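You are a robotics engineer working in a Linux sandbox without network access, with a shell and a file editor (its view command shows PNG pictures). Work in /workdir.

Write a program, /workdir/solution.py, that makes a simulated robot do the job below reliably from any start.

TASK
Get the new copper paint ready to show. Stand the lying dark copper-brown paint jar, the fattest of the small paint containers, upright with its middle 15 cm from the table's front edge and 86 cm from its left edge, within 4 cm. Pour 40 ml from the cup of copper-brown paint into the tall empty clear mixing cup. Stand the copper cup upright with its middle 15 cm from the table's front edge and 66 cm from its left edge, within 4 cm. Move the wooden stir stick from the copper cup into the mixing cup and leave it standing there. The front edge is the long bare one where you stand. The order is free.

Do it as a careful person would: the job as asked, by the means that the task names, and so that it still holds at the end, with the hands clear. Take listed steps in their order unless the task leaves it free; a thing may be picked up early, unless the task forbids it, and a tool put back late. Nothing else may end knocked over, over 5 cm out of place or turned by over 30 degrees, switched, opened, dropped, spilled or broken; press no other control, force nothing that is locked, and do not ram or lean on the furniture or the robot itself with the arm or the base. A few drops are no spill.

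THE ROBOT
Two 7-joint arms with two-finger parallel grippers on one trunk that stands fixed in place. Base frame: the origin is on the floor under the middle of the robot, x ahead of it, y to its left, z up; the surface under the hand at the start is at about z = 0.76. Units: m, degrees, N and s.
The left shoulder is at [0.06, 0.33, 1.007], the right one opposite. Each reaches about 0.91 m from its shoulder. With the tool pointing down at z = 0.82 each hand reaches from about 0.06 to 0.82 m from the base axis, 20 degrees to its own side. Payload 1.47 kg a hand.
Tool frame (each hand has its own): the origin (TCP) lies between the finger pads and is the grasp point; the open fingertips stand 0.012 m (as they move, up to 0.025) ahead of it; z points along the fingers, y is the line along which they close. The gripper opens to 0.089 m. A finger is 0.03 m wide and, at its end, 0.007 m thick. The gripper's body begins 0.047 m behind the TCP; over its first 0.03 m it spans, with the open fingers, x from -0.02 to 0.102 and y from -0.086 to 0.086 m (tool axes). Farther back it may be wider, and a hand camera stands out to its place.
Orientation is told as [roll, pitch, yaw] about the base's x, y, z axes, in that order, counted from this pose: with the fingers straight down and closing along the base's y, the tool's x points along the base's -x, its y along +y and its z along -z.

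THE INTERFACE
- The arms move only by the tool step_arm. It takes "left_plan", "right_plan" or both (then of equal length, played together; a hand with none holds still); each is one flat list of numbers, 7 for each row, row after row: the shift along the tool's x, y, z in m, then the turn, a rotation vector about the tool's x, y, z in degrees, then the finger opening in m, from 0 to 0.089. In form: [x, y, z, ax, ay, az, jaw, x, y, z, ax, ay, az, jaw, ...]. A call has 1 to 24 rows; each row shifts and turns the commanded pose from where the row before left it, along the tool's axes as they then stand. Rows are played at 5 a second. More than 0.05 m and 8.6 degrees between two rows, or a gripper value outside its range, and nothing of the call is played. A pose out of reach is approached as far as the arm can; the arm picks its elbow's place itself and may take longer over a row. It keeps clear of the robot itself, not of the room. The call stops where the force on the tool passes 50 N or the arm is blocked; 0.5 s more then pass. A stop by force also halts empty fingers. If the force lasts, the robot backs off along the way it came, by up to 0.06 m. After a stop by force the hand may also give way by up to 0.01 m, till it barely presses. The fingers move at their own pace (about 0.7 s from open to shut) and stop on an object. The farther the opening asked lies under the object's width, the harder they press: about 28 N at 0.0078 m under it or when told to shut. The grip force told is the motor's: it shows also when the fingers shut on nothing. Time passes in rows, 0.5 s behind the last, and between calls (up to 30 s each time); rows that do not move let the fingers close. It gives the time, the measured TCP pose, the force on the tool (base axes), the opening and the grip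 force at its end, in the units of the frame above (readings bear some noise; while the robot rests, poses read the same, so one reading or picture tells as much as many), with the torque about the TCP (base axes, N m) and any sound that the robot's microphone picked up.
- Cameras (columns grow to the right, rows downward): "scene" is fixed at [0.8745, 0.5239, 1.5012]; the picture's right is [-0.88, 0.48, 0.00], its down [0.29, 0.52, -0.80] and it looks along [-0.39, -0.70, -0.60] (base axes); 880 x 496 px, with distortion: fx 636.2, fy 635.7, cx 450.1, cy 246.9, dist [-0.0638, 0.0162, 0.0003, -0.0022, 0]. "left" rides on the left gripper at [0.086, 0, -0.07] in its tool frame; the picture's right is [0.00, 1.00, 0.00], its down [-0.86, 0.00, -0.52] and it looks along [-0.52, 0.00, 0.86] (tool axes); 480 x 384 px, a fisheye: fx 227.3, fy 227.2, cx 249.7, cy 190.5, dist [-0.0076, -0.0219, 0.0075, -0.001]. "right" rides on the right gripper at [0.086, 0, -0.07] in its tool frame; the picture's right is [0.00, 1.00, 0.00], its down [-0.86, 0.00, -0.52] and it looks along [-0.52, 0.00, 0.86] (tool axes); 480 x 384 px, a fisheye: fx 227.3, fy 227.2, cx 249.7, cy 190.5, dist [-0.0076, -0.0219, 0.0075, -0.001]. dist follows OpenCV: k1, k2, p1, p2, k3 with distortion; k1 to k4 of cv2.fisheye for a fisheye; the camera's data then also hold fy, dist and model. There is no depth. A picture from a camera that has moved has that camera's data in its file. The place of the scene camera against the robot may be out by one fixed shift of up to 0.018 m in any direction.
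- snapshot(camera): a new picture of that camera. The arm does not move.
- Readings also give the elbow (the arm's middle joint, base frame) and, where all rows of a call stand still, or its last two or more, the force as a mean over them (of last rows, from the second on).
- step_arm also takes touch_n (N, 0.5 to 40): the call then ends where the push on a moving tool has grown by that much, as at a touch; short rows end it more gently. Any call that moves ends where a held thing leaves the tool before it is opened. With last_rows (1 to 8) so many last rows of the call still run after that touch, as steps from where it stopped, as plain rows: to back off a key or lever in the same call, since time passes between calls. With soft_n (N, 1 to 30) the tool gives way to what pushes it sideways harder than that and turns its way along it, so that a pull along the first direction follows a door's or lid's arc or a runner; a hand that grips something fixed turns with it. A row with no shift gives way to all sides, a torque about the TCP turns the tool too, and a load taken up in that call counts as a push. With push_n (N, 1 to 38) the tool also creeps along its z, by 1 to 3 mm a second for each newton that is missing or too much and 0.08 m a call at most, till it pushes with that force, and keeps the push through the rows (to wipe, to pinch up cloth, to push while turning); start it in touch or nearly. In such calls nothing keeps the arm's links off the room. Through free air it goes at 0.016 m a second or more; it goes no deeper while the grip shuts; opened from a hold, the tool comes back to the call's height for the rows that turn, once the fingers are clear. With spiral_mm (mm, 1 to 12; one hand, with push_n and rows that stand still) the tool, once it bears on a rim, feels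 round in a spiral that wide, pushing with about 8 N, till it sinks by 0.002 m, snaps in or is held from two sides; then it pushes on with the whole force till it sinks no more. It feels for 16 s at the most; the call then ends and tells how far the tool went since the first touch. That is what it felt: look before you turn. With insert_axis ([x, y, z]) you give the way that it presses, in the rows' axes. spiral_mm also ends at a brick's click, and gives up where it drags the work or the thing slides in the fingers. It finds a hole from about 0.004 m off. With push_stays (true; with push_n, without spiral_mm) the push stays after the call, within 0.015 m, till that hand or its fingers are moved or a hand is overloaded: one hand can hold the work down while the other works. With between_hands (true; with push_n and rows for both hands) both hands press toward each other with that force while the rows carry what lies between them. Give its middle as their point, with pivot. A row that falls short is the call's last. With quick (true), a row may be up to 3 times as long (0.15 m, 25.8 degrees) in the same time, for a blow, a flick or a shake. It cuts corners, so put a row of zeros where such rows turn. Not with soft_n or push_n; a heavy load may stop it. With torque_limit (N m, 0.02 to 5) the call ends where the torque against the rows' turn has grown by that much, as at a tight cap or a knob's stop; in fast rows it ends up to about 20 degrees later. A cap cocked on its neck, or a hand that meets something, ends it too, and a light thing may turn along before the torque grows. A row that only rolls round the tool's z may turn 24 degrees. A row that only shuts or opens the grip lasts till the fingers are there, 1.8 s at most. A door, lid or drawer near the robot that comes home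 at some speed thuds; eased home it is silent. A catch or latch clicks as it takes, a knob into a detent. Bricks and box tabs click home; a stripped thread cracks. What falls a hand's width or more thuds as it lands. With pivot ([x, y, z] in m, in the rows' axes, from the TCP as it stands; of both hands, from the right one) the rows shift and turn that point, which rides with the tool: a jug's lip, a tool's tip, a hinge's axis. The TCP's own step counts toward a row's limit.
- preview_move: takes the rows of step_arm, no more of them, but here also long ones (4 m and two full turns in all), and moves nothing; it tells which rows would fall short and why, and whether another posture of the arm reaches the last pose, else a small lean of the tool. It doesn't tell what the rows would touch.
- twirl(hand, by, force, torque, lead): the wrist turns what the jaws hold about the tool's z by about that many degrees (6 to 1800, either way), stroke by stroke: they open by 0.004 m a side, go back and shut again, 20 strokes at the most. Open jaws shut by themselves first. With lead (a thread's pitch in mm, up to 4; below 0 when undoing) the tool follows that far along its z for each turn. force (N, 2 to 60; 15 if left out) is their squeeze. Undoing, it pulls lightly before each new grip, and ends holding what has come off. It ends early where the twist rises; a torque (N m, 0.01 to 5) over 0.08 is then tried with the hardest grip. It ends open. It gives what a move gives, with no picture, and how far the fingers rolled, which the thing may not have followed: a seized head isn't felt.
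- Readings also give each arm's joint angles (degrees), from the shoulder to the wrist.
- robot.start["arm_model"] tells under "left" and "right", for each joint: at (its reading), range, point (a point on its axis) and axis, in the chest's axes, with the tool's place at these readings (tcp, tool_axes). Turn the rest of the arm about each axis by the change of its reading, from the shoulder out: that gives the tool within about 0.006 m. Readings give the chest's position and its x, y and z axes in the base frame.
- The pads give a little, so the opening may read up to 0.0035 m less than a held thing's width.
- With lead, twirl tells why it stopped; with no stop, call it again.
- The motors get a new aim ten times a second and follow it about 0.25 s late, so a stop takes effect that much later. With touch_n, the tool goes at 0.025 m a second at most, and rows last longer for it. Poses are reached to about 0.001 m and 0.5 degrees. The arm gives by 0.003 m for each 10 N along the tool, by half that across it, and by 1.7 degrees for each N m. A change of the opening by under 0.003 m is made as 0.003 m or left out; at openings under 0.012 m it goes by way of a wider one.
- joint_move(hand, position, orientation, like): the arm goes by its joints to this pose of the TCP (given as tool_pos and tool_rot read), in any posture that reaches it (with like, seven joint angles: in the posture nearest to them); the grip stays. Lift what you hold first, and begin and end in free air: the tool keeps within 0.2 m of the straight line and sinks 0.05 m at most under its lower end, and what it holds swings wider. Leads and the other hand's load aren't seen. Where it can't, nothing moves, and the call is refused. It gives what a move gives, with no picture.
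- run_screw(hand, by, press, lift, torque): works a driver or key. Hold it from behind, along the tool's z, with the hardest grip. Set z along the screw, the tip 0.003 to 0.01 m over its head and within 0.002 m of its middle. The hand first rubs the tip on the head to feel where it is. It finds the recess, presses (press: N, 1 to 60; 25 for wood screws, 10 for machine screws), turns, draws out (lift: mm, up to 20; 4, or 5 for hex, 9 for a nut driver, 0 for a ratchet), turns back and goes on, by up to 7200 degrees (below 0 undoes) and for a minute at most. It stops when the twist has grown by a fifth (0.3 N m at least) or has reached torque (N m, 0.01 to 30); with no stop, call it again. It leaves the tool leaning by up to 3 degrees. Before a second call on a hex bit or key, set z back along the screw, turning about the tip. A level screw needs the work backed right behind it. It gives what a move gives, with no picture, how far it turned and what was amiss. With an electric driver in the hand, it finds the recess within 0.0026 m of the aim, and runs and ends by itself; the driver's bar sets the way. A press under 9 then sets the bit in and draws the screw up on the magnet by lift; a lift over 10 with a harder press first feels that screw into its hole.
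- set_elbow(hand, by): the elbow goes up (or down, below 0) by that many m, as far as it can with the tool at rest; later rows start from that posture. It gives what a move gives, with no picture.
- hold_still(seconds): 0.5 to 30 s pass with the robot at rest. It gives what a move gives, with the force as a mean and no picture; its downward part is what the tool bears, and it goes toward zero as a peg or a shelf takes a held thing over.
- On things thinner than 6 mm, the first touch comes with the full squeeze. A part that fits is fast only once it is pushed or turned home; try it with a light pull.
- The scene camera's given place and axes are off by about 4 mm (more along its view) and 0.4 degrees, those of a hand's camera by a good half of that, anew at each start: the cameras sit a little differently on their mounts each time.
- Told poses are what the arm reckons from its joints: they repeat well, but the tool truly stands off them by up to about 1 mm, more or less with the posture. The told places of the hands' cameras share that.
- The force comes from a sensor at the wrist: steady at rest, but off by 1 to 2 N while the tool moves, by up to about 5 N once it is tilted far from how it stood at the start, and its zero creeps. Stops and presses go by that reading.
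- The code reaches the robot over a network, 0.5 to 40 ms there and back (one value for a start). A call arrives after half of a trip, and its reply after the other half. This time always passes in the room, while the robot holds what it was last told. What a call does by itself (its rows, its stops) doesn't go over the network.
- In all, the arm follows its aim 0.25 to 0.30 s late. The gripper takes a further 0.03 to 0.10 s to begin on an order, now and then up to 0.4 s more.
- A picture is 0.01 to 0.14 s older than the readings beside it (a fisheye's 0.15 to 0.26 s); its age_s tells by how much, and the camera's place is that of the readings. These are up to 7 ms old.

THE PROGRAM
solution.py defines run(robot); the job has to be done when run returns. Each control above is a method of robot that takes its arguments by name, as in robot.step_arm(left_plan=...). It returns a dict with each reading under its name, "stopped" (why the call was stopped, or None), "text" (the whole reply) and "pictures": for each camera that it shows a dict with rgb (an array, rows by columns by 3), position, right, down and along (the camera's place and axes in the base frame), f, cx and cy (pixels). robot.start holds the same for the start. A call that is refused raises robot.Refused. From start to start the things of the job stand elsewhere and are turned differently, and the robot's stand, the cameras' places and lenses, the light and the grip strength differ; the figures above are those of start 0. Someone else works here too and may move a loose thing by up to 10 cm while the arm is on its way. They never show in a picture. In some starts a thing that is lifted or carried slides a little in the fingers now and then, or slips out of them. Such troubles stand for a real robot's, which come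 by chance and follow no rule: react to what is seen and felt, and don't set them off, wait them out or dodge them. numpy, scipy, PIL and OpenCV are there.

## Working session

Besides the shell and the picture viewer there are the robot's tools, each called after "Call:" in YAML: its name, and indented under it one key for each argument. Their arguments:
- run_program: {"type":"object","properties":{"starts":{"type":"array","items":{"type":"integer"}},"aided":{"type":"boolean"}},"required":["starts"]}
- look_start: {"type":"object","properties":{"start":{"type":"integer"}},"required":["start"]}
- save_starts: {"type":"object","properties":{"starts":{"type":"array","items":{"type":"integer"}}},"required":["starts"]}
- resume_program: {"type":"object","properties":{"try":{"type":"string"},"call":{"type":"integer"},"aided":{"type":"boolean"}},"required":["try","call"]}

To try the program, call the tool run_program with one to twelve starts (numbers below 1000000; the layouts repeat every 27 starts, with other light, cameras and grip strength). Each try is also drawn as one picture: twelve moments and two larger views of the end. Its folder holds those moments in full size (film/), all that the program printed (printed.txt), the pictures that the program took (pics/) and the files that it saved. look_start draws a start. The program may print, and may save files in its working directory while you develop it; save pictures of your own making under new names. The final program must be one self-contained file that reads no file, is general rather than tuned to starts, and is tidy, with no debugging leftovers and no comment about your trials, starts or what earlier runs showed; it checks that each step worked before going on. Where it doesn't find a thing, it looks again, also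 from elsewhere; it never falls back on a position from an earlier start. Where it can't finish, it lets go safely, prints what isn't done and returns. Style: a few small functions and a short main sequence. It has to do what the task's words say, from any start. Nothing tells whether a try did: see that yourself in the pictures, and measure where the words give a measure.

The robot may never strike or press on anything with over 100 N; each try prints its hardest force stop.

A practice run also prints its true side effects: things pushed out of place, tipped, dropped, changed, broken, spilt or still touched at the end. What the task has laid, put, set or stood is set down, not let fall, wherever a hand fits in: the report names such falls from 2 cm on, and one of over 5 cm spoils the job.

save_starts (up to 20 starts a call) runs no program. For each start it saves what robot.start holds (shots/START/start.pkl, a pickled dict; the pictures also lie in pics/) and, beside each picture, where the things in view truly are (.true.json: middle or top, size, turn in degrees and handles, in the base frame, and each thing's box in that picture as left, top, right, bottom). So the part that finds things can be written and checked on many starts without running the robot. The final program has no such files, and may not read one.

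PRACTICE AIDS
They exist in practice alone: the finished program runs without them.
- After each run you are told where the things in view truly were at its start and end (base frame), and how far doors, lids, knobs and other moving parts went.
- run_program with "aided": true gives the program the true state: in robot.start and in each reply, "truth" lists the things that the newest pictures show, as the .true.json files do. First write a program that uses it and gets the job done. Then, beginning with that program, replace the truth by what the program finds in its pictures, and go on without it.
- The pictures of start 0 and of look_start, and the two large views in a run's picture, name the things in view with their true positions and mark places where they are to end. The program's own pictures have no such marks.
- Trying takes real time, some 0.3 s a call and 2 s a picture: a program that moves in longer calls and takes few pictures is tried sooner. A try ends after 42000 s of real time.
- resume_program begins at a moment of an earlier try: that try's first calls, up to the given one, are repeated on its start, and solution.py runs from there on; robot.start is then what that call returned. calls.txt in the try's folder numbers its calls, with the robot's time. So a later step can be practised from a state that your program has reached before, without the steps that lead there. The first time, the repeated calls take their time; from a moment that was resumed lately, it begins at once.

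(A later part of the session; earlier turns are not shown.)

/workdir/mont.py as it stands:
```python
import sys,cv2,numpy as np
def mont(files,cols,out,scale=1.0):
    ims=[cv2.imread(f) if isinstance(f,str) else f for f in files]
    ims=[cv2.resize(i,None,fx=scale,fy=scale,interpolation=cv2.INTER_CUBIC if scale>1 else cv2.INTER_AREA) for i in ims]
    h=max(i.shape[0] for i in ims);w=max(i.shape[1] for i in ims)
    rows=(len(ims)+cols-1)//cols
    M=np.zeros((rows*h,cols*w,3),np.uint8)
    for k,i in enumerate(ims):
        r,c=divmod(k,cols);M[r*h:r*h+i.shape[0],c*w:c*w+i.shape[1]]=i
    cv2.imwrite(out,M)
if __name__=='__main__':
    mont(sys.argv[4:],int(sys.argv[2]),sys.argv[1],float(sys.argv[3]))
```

View /workdir/v/a.png

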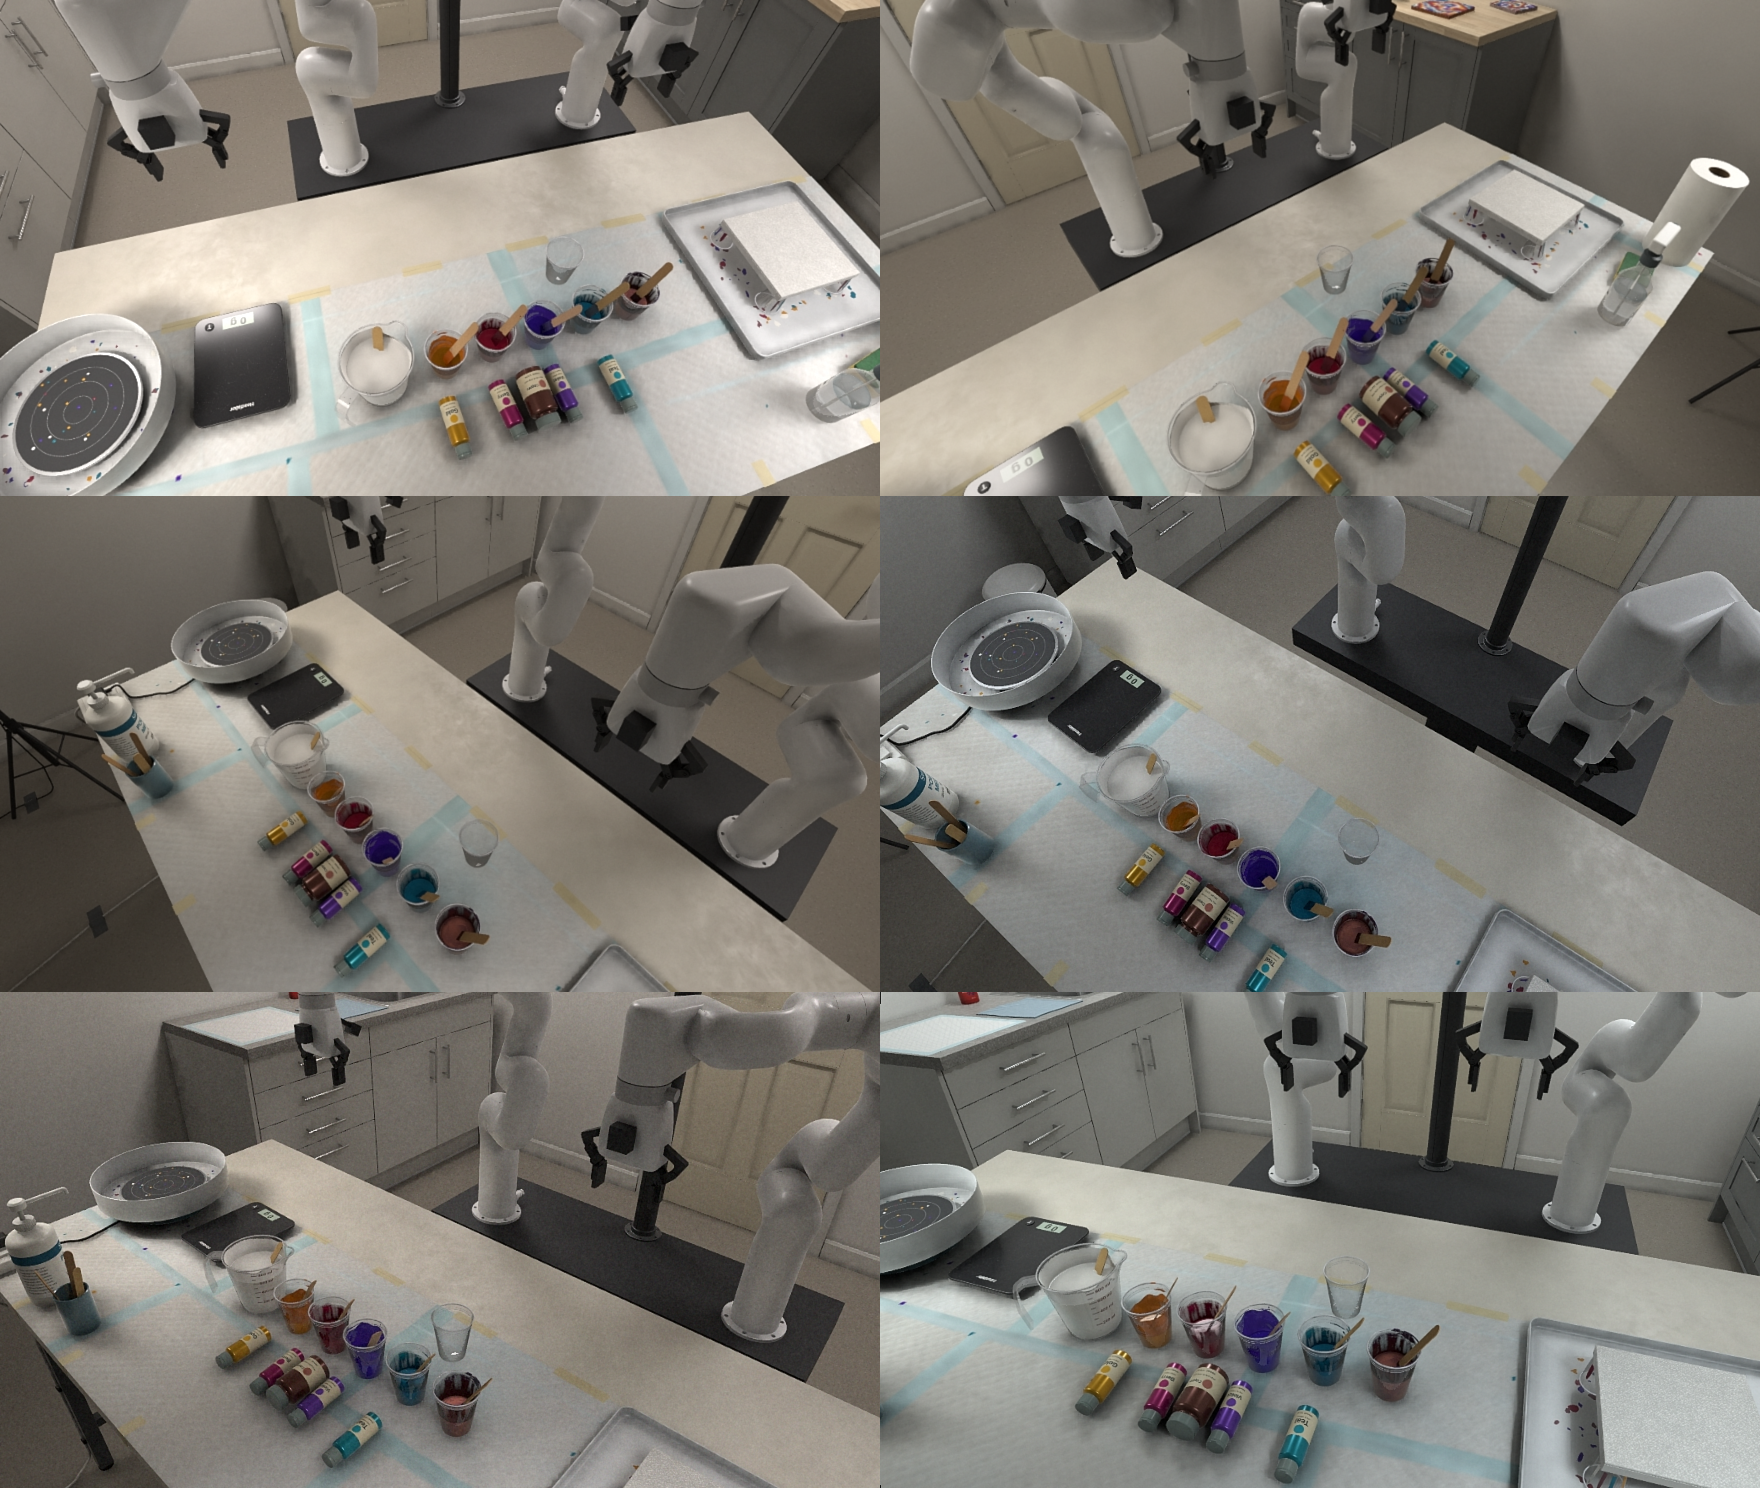

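View /workdir/v/b.png

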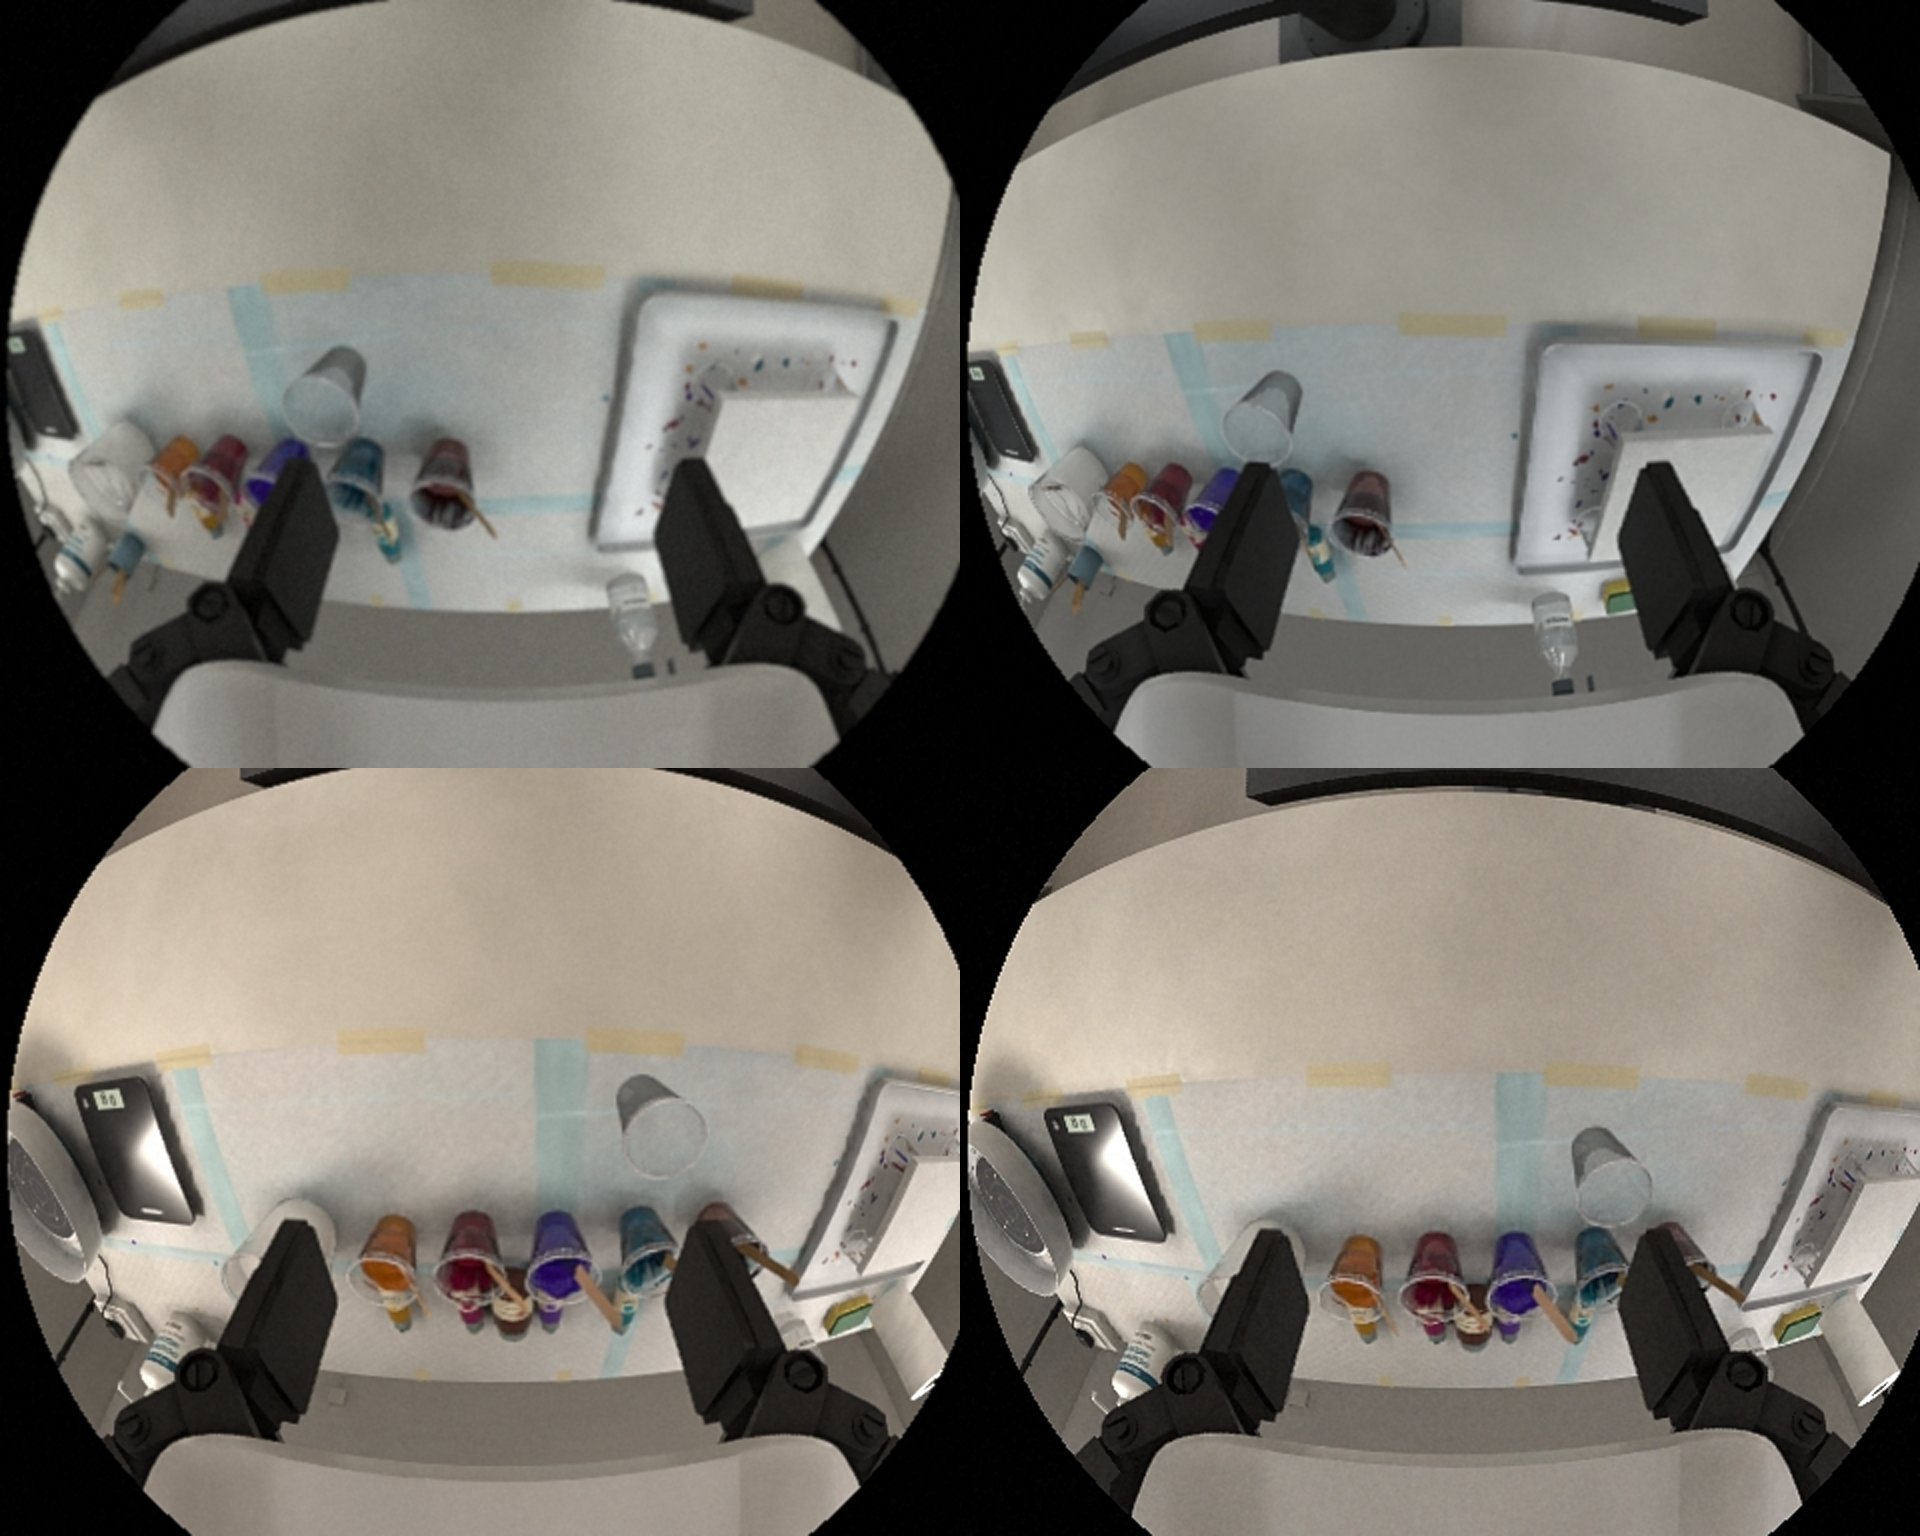

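```bash
cd /workdir; mkdir -p dev; cat > dev/base.py <<'E'
import numpy as np, cv2, pickle, time
from scipy.spatial.transform import Rotation as Rot
DOWN = np.diag([-1.0, 1.0, -1.0])
UP=np.array([0,0,1.0])
def unit(v): return np.asarray(v,float)/np.linalg.norm(v)
def heading(deg): return np.array([np.cos(np.radians(deg)),np.sin(np.radians(deg)),0])
def turn(axis,deg): return Rot.from_rotvec(unit(axis)*np.radians(deg)).as_matrix()
def aim(head,lean=0):
    """camera side toward head; fingers lean from straight down toward head"""
    h=heading(head); a=np.radians(lean)
    z=h*np.sin(a)-UP*np.cos(a); x=h*np.cos(a)+UP*np.sin(a)
    return np.column_stack([x,np.cross(z,x),z])
class Arm:
    def __init__(s,robot,side):
        s.robot,s.side,s.r=robot,side,robot.start; s.jaw=min(0.089,robot.start[side+'_grip_width']+0.0005)
    def get(s,k): return np.array(s.r[s.side+'_'+k])
    @property
    def p(s): return s.get('tool_pos')
    @property
    def R(s): return Rot.from_euler('xyz',s.get('tool_rot'),degrees=True).as_matrix()@DOWN
    def follow(s,poses,**kw):
        p,R=s.p,s.R; rows=[]
        for q,Q in poses:
            rows.append([*(R.T@(q-p)),*Rot.from_matrix(R.T@Q).as_rotvec(degrees=True),s.jaw]); p,R=q,Q
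        for i in range(0,len(rows),24):
            s.r=s.robot.step_arm(**{s.side+'_plan':[float(v) for r in rows[i:i+24] for v in r]},**kw)
            if s.r['stopped']:
                print('STOP',s.side,s.r['stopped']); return s.r['stopped']
    def move(s,p=None,R=None,step=0.04,deg=8,**kw):
        p0,R0=s.p,s.R
        p=p0 if p is None else np.array(p,float); R=R0 if R is None else R
        w=Rot.from_matrix(R@R0.T).as_rotvec()
        n=int(max(1,np.ceil(np.linalg.norm(p-p0)/step),np.ceil(np.degrees(np.linalg.norm(w))/deg)))
        st=s.follow([(p0+(p-p0)*k/n,Rot.from_rotvec(w*k/n).as_matrix()@R0) for k in range(1,n+1)],**kw)
        print(f't={s.r["time"]} move',s.side,p.round(3),'err mm',((s.p-p)*1e3).round(1),'deg',np.degrees(Rot.from_matrix(R@s.R.T).magnitude()).round(1),'q',s.get('joint angles'),'F',s.get('force'),'w',s.get('grip_width'))
        return st
    def grip(s,w):
        s.jaw=w; s.follow([(s.p,s.R)]); print('grip',w,s.get('grip_width'),s.get('finger_force'),s.get('force')); return float(s.get('grip_width'))
    def jm(s,p,R,like=None):
        kw={} if like is None else {'like':[float(v) for v in like]}
        s.r=s.robot.joint_move(hand=s.side,position=[float(v) for v in p],orientation=[float(v) for v in Rot.from_matrix(R@DOWN).as_euler('xyz',degrees=True)],**kw)
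        print(f't={s.r["time"]} jm',s.side,s.p,s.get('joint angles'),s.r['stopped'])
N=[0]
def snap(robot,cam,tag=''):
    r=robot.snapshot(camera=cam); pic=r['pictures'][cam]
    pickle.dump(dict(pic,truth=r.get('truth'),reading={k:v for k,v in r.items() if k not in('pictures','truth','text')}),open(f'p{N[0]:02d}_{cam}{tag}.pkl','wb')); N[0]+=1
    return r
def thing(r,name):
    for t in r['truth']:
        if t['name']==name: return t
E
cat > dev/e1.py <<'E'
def run(robot):
    L,Rr=Arm(robot,'left'),Arm(robot,'right')
    print(robot.start['truth'])
    jar=np.array(thing(robot.start,'copper paint jar')['centre']);cup=np.array(thing(robot.start,'copper paint cup')['centre']);mix=np.array(thing(robot.start,'empty mixing cup')['centre'])
    L.jm([0.36,0.42,1.15],aim(0),[0,-20,0,90,0,100,0])
    print(L.r['text'],L.r.keys(),L.r['pictures'].keys())
    Rr.jm([0.40,-0.30,1.15],aim(0),[0,-20,0,90,0,100,0])
    snap(robot,'left');snap(robot,'right');snap(robot,'scene')
    Rr.move([0.58,-0.10,1.05],aim(0,25)); snap(robot,'right')
    print(Rr.r['text'],Rr.r.keys(),Rr.r['pictures'].keys())
    Rr.move(jar+[-0.07,0,0.17],aim(0,25)); snap(robot,'right')
    Rr.move(jar+[-0.025,0,0.07],aim(0,20)); snap(robot,'right')
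    Rr.move(jar+[-0.07,0,0.17],aim(0,25))
    Rr.move([0.40,-0.35,1.05],aim(0,0))
    L.move([0.5,0.2,1.05],aim(-60,20))
    L.move(cup+[0,0,0.15]-0.05*heading(-60),aim(-60,20)); r=snap(robot,'left')
    print(r['truth'])
    L.move(mix+[0,0,0.15]-0.05*heading(-60),aim(-60,20)); snap(robot,'left')
    L.move(cup+[0,0,0.15]-0.12*heading(-60),aim(-60,50)); snap(robot,'left')
    L.move(cup+[0,0,0.06]-0.12*heading(-60),aim(-60,60)); snap(robot,'left');snap(robot,'scene')
    for i in range(6):
        r=robot.hold_still(seconds=[0.5,2,2,5,10,30][i]); print(r['time'],r['left_force'],r['left_moment'],r['right_force'],r['right_moment'])
    print(r['text'])
E
cat dev/base.py dev/e1.py > solution.py
```

```text
(no output)
```

Call:
run_program:
  starts: [0]
  aided: true

```text
start 0: the program ran to its end; ended at 80 s after 29 calls; force stops 0; side effects: none; picture: runs/004_start0/film.png
truly, at the start (base frame, m): copper paint jar middle [0.792, -0.192, 0.787], turned -88.0 degrees; bare table front top [0.317, -0.2, 0.76], turned -90.0 degrees; copper paint cup middle [0.669, 0.055, 0.806], turned -90.0 degrees; empty mixing cup middle [0.542, -0.07, 0.806], turned 97.0 degrees; copper stir stick middle [0.666, 0.074, 0.831], turned -169.0 degrees; cup pour top [0.542, -0.07, 0.766], turned 97.0 degrees
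truly, at the end (base frame, m): copper paint jar middle [0.792, -0.192, 0.787], turned -88.0 degrees; bare table front top [0.317, -0.2, 0.76], turned -90.0 degrees; copper paint cup middle [0.669, 0.055, 0.806], turned -90.0 degrees; empty mixing cup middle [0.542, -0.07, 0.806], turned 97.0 degrees; copper stir stick middle [0.666, 0.074, 0.831], turned -169.0 degrees; cup pour top [0.542, -0.07, 0.766], turned 97.0 degrees; teal stir stick middle [0.673, -0.026, 0.831], turned 176.0 degrees; teal paint cup middle [0.671, -0.046, 0.806], turned -90.0 degrees; small riser cup middle [0.74, 0.35, 0.788], turned -90.0 degrees; blank canvas middle [0.655, 0.435, 0.819], turned -90.0 degrees; teal paint bottle middle [0.804, -0.04, 0.778], turned -88.0 degrees; violet stir stick middle [0.683, -0.126, 0.831], turned 161.0 degrees; drip tray middle [0.655, 0.435, 0.773], turned -90.0 degrees; violet paint cup middle [0.676, -0.144, 0.806], turned -90.0 degrees; teal bottle cap middle [0.847, -0.038, 0.778], turned -88.0 degrees; teal bottle lid middle [0.857, -0.038, 0.778], turned to 0.0 degrees (shut 0.0, open 150.0)
truly, parts that move: berry bottle lid turns from 0 (shut) to 150 (open) degrees: 0 at the start, 0 to 0 on the way, 0 at the end; teal bottle lid turns from 0 (shut) to 150 (open) degrees: 0 at the start, 0 to 0 on the way, 0 at the end
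 [0.762, 0.85]}, {'name': 'teal bottle cap', 'centre': [0.847, -0.038, 0.778], 'size': [0.026, 0.026, 0.015], 'yaw': -88.0, 'tilt': 90, 'foot_top_z': [0.765, 0.791]}, {'name': 'teal bottle lid', 'centre': [0.857, -0.038, 0.778], 'handles': [[0.859, -0.038, 0.792]], 'moves': 'turns', 'axis': [-0.04, 1.0, 0.0], 'pivot': [0.855, -0.038, 0.764], 'now': 0.0, 'shut_open': [0.0, 150.0]}, {'name': 'small riser cup', 'centre': [0.57, 0.35, 0.788], 'size': [0.049, 0.047, 0.044], 'yaw': -90.0, 'tilt': 180, 'foot_top_z': [0.766, 0.81]}, {'name': 'small riser cup', 'centre': [0.74, 0.35, 0.788], 'size': [0.049, 0.047, 0.044], 'yaw': -90.0, 'tilt': 180, 'foot_top_z': [0.766, 0.81]}, {'name': 'violet paint bottle', 'centre': [0.792, -0.143, 0.778], 'size': [0.033, 0.033, 0.096], 'yaw': -86.0, 'tilt': 90, 'foot_top_z': [0.761, 0.795]}]
t=22.6 move left [ 0.517 -0.027  0.956] err mm [-1.1  0.8 -0.1] deg 0.5 q [ 58.5  10.3 -23.8 113.3  19.6  40.3 -37.1] F [0.7 0.2 0.1] w 0.0889
t=25.1 move left [0.609 0.159 0.956] err mm [ 0.7 -1.9 -0.2] deg 0.5 q [  33.5    8.4  -26.6  121.9   75.5   42.3 -108.5] F [1.5 0.1 0.6] w 0.0889
t=27.0 move left [0.609 0.159 0.866] err mm [-0.8 -0.2  0.5] deg 0.3 q [  30.8   21.3  -28.1  124.6  102.2   54.1 -135.1] F [1.6 0.2 0.6] w 0.0889
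28.1 [1.7, 0.1, 0.4] [0.03, 0.16, -0.19] [0.0, -0.2, 0.0] [0.03, 0.0, 0.01]
30.6 [1.5, 0.3, 0.5] [0.03, 0.16, -0.19] [0.0, -0.3, -0.2] [0.05, 0.01, 0.01]
33.1 [1.5, 0.2, 0.7] [0.05, 0.16, -0.17] [0.1, -0.2, -0.2] [0.04, 0.01, 0.01]
38.7 [1.6, 0.0, 0.6] [0.06, 0.16, -0.17] [0.0, -0.2, -0.3] [0.03, 0.01, 0.01]
49.2 [1.5, 0.0, 0.7] [0.07, 0.16, -0.16] [0.1, -0.3, -0.3] [0.05, 0.02, 0.01]
79.7 [1.5, 0.2, 0.6] [0.04, 0.16, -0.18] [-0.1, -0.2, -0.5] [0.03, -0.01, 0.0]
time: 79.7
left_tool_pos: [0.6082, 0.1587, 0.8665]
left_tool_rot: [0.5, 60.0, 120.4]
left_force: [1.5, 0.2, 0.6]
left_mean force: [1.55, 0.11, 0.57]
left_moment: [0.04, 0.16, -0.18]
left_grip_width: 0.0889
left_finger_force: 0.0
left_joint angles: [30.8, 21.4, -28.1, 124.6, 102.2, 54.1, -135.1]
left_elbow: [0.201, 0.2749, 1.263]
right_tool_pos: [0.3997, -0.3489, 1.0516]
right_tool_rot: [0.0, -0.1, -180.0]
right_force: [-0.1, -0.2, -0.5]
right_mean force: [-0.01, -0.23, -0.31]
right_moment: [0.03, -0.01, 0.0]
right_grip_width: 0.0889
right_finger_force: 0.2
right_joint angles: [-8.9, -27.1, 4.6, 128.7, 2.2, 78.5, -5.3]
right_elbow: [-0.025, -0.312, 1.2921]
chest position: [0.0, -0.0, 1.0069]
chest axes: [[1.0, 0.0, 0.0], [0.0, 1.0, 0.0], [0.0, 0.0, 1.0]]
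```

```bash
cd /workdir; ls runs/004_start0 runs/004_start0/pics; cut -c1-260 runs/004_start0/printed.txt | grep -E "^t=|dict_keys|STOP"; python3 - <<'E'
import pickle,glob
seen={}
for f in sorted(glob.glob('runs/004_start0/*.pkl')):
    for t in pickle.load(open(f,'rb'))['truth']: seen[t['name']]=t
for n,t in seen.items():
    if 'bottle' in n or 'jar' in n or 'tray' in n or 'pour' in n: print(t)
E
python3 mont.py v/a.png 2 2 $(ls runs/004_start0/pics/*right.png | tail -4)
```

```text
runs/004_start0:
calls.txt
film
film.png
p00_left.pkl
p01_right.pkl
p02_scene.pkl
p03_right.pkl
p04_right.pkl
p05_right.pkl
p06_left.pkl
p07_left.pkl
p08_left.pkl
p09_left.pkl
p10_scene.pkl
pics
printed.txt
solution.py

runs/004_start0/pics:
000_left.json
000_left.png
000_right.json
000_right.png
000_scene.json
000_scene.png
004_left.json
004_left.png
005_right.json
005_right.png
006_scene.json
006_scene.png
008_right.json
008_right.png
010_right.json
010_right.png
013_right.json
013_right.png
019_left.json
019_left.png
021_left.json
021_left.png
024_left.json
024_left.png
026_left.json
026_left.png
027_scene.json
027_scene.png
t=3.5 jm left [0.3601 0.4202 1.15  ] [ 16.5 -32.3 -21.6 113.4 -11.4  97.   -3.3] None
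chest axes: [[1.0, 0.0001, 0.0], [-0.0001, 1.0, 0.0], [0.0, 0.0, 1.0]] dict_keys(['stopped', 'text', 'time', 'left_tool_pos', 'left_tool_rot', 'left_force', 'left_moment', 'left_grip_width', 'left_finger_force', 'left_joint angles', 'left_elbow', 'right_tool_p
t=7.0 jm right [ 0.4003 -0.2998  1.1496] [  5.3 -24.   -0.2 110.1   0.   93.9   5. ] None
t=9.2 move right [ 0.58 -0.1   1.05] err mm [-0.6 -0.5 -0.1] deg 0.3 q [ 10.6   1.   16.9 110.2 -15.7  47.7  35.7] F [-0.6  0.5  0.2] w 0.0889
chest axes: [[1.0, 0.0001, 0.0], [-0.0001, 1.0, -0.0001], [0.0, 0.0001, 1.0]] dict_keys(['stopped', 'text', 'time', 'left_tool_pos', 'left_tool_rot', 'left_force', 'left_moment', 'left_grip_width', 'left_finger_force', 'left_joint angles', 'left_elbow', 'right
t=10.8 move right [ 0.722 -0.192  0.957] err mm [ 1.2 -0.3  1.2] deg 0.3 q [  3.5  25.   11.   94.7 -16.6  37.   23.7] F [-0.6  0.4  0. ] w 0.0889
t=12.7 move right [ 0.767 -0.192  0.857] err mm [-0.6 -0.2  0.7] deg 0.2 q [  4.9  43.    9.5  80.3 -16.7  38.5  22.2] F [-0.4 -0.1  0.2] w 0.0889
t=14.6 move right [ 0.722 -0.192  0.957] err mm [ 0.3 -0.4 -2.6] deg 0.4 q [  3.9  25.   10.5  95.2 -15.8  36.5  23.2] F [-0.2 -0.2 -0.1] w 0.0889
t=17.3 move right [ 0.4  -0.35  1.05] err mm [-0.5  1.5  1.6] deg 0.1 q [ -8.9 -27.2   4.6 128.7   2.2  78.4  -5.3] F [ 0.   0.2 -0.1] w 0.0889
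t=19.5 move left [0.5  0.2  1.05] err mm [0.2 0.  0.5] deg 0.3 q [ 40.9 -16.2 -27.6 122.9   8.   58.1 -50.3] F [0.5 0.2 0.1] w 0.0889
t=21.0 move left [0.644 0.098 0.956] err mm [ 1.7 -0.2  1.5] deg 0.3 q [ 41.5  23.1 -28.1  95.9  31.2  52.1 -60.2] F [0.8 0.1 1.1] w 0.0889
t=22.6 move left [ 0.517 -0.027  0.956] err mm [-1.1  0.8 -0.1] deg 0.5 q [ 58.5  10.3 -23.8 113.3  19.6  40.3 -37.1] F [0.7 0.2 0.1] w 0.0889
t=25.1 move left [0.609 0.159 0.956] err mm [ 0.7 -1.9 -0.2] deg 0.5 q [  33.5    8.4  -26.6  121.9   75.5   42.3 -108.5] F [1.5 0.1 0.6] w 0.0889
t=27.0 move left [0.609 0.159 0.866] err mm [-0.8 -0.2  0.5] deg 0.3 q [  30.8   21.3  -28.1  124.6  102.2   54.1 -135.1] F [1.6 0.2 0.6] w 0.0889
{'name': 'copper paint jar', 'centre': [0.792, -0.192, 0.787], 'size': [0.051, 0.05, 0.098], 'yaw': -88.0, 'tilt': 90, 'foot_top_z': [0.762, 0.812]}
{'name': 'cup pour', 'top': [0.542, -0.07, 0.766], 'size': [0.033, 0.033], 'yaw': 97.0}
{'name': 'violet paint bottle', 'centre': [0.792, -0.143, 0.778], 'size': [0.033, 0.033, 0.096], 'yaw': -86.0, 'tilt': 90, 'foot_top_z': [0.761, 0.795]}
{'name': 'teal paint bottle', 'centre': [0.804, -0.04, 0.778], 'size': [0.033, 0.033, 0.096], 'yaw': -88.0, 'tilt': 90, 'foot_top_z': [0.761, 0.795]}
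{'name': 'berry paint bottle', 'centre': [0.792, -0.249, 0.778], 'size': [0.033, 0.033, 0.096], 'yaw': -84.0, 'tilt': 90, 'foot_top_z': [0.761, 0.795]}
{'name': 'copper jar cap', 'centre': [0.836, -0.19, 0.787], 'size': [0.042, 0.042, 0.015], 'yaw': -88.0, 'tilt': 90, 'foot_top_z': [0.766, 0.808]}
{'name': 'berry bottle cap', 'centre': [0.835, -0.244, 0.778], 'size': [0.026, 0.026, 0.015], 'yaw': -84.0, 'tilt': 90, 'foot_top_z': [0.765, 0.791]}
{'name': 'violet bottle cap', 'centre': [0.835, -0.14, 0.778], 'size': [0.026, 0.026, 0.015], 'yaw': -86.0, 'tilt': 90, 'foot_top_z': [0.765, 0.791]}
{'name': 'berry bottle lid', 'centre': [0.845, -0.243, 0.778], 'handles': [[0.846, -0.243, 0.792]], 'moves': 'turns', 'axis': [-0.11, 0.99, 0.0], 'pivot': [0.842, -0.243, 0.764], 'now': 0.0, 'shut_open': [0.0, 150.0]}
{'name': 'teal bottle cap', 'centre': [0.847, -0.038, 0.778], 'size': [0.026, 0.026, 0.015], 'yaw': -88.0, 'tilt': 90, 'foot_top_z': [0.765, 0.791]}
{'name': 'teal bottle lid', 'centre': [0.857, -0.038, 0.778], 'handles': [[0.859, -0.038, 0.792]], 'moves': 'turns', 'axis': [-0.04, 1.0, 0.0], 'pivot': [0.855, -0.038, 0.764], 'now': 0.0, 'shut_open': [0.0, 150.0]}
{'name': 'drip tray', 'centre': [0.655, 0.435, 0.773], 'size': [0.38, 0.38, 0.022], 'yaw': -90.0, 'tilt': 0, 'foot_top_z': [0.762, 0.784]}
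```

View /workdir/v/a.png

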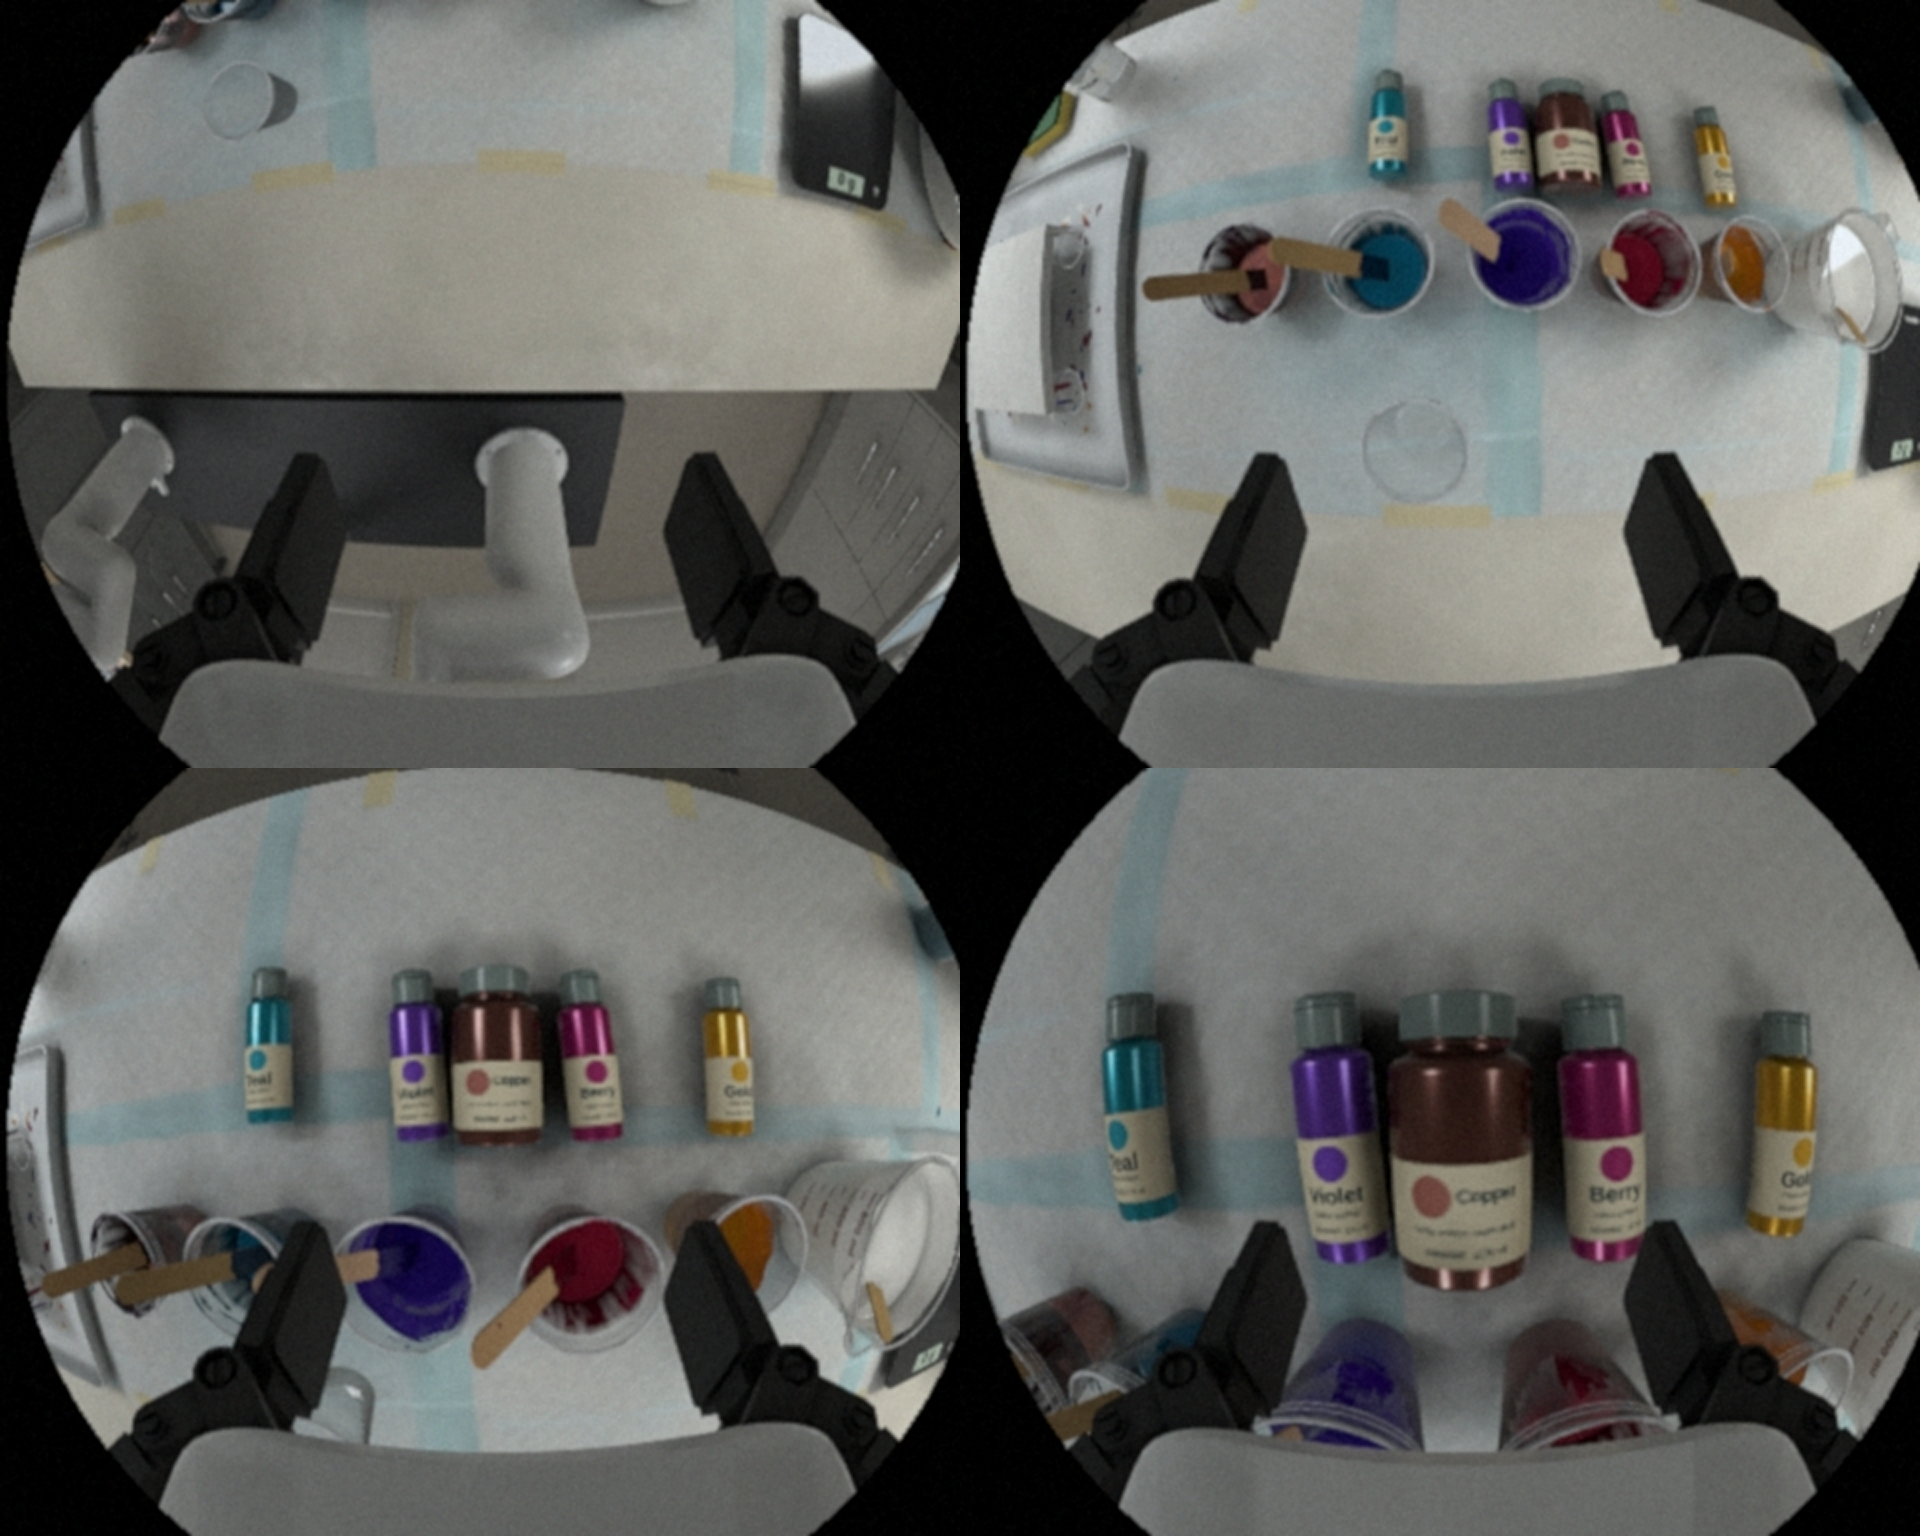

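```bash
cd /workdir; python3 mont.py v/a.png 2 1.7 $(ls runs/004_start0/pics/*left.png | tail -4)
```

```text
(no output)
```

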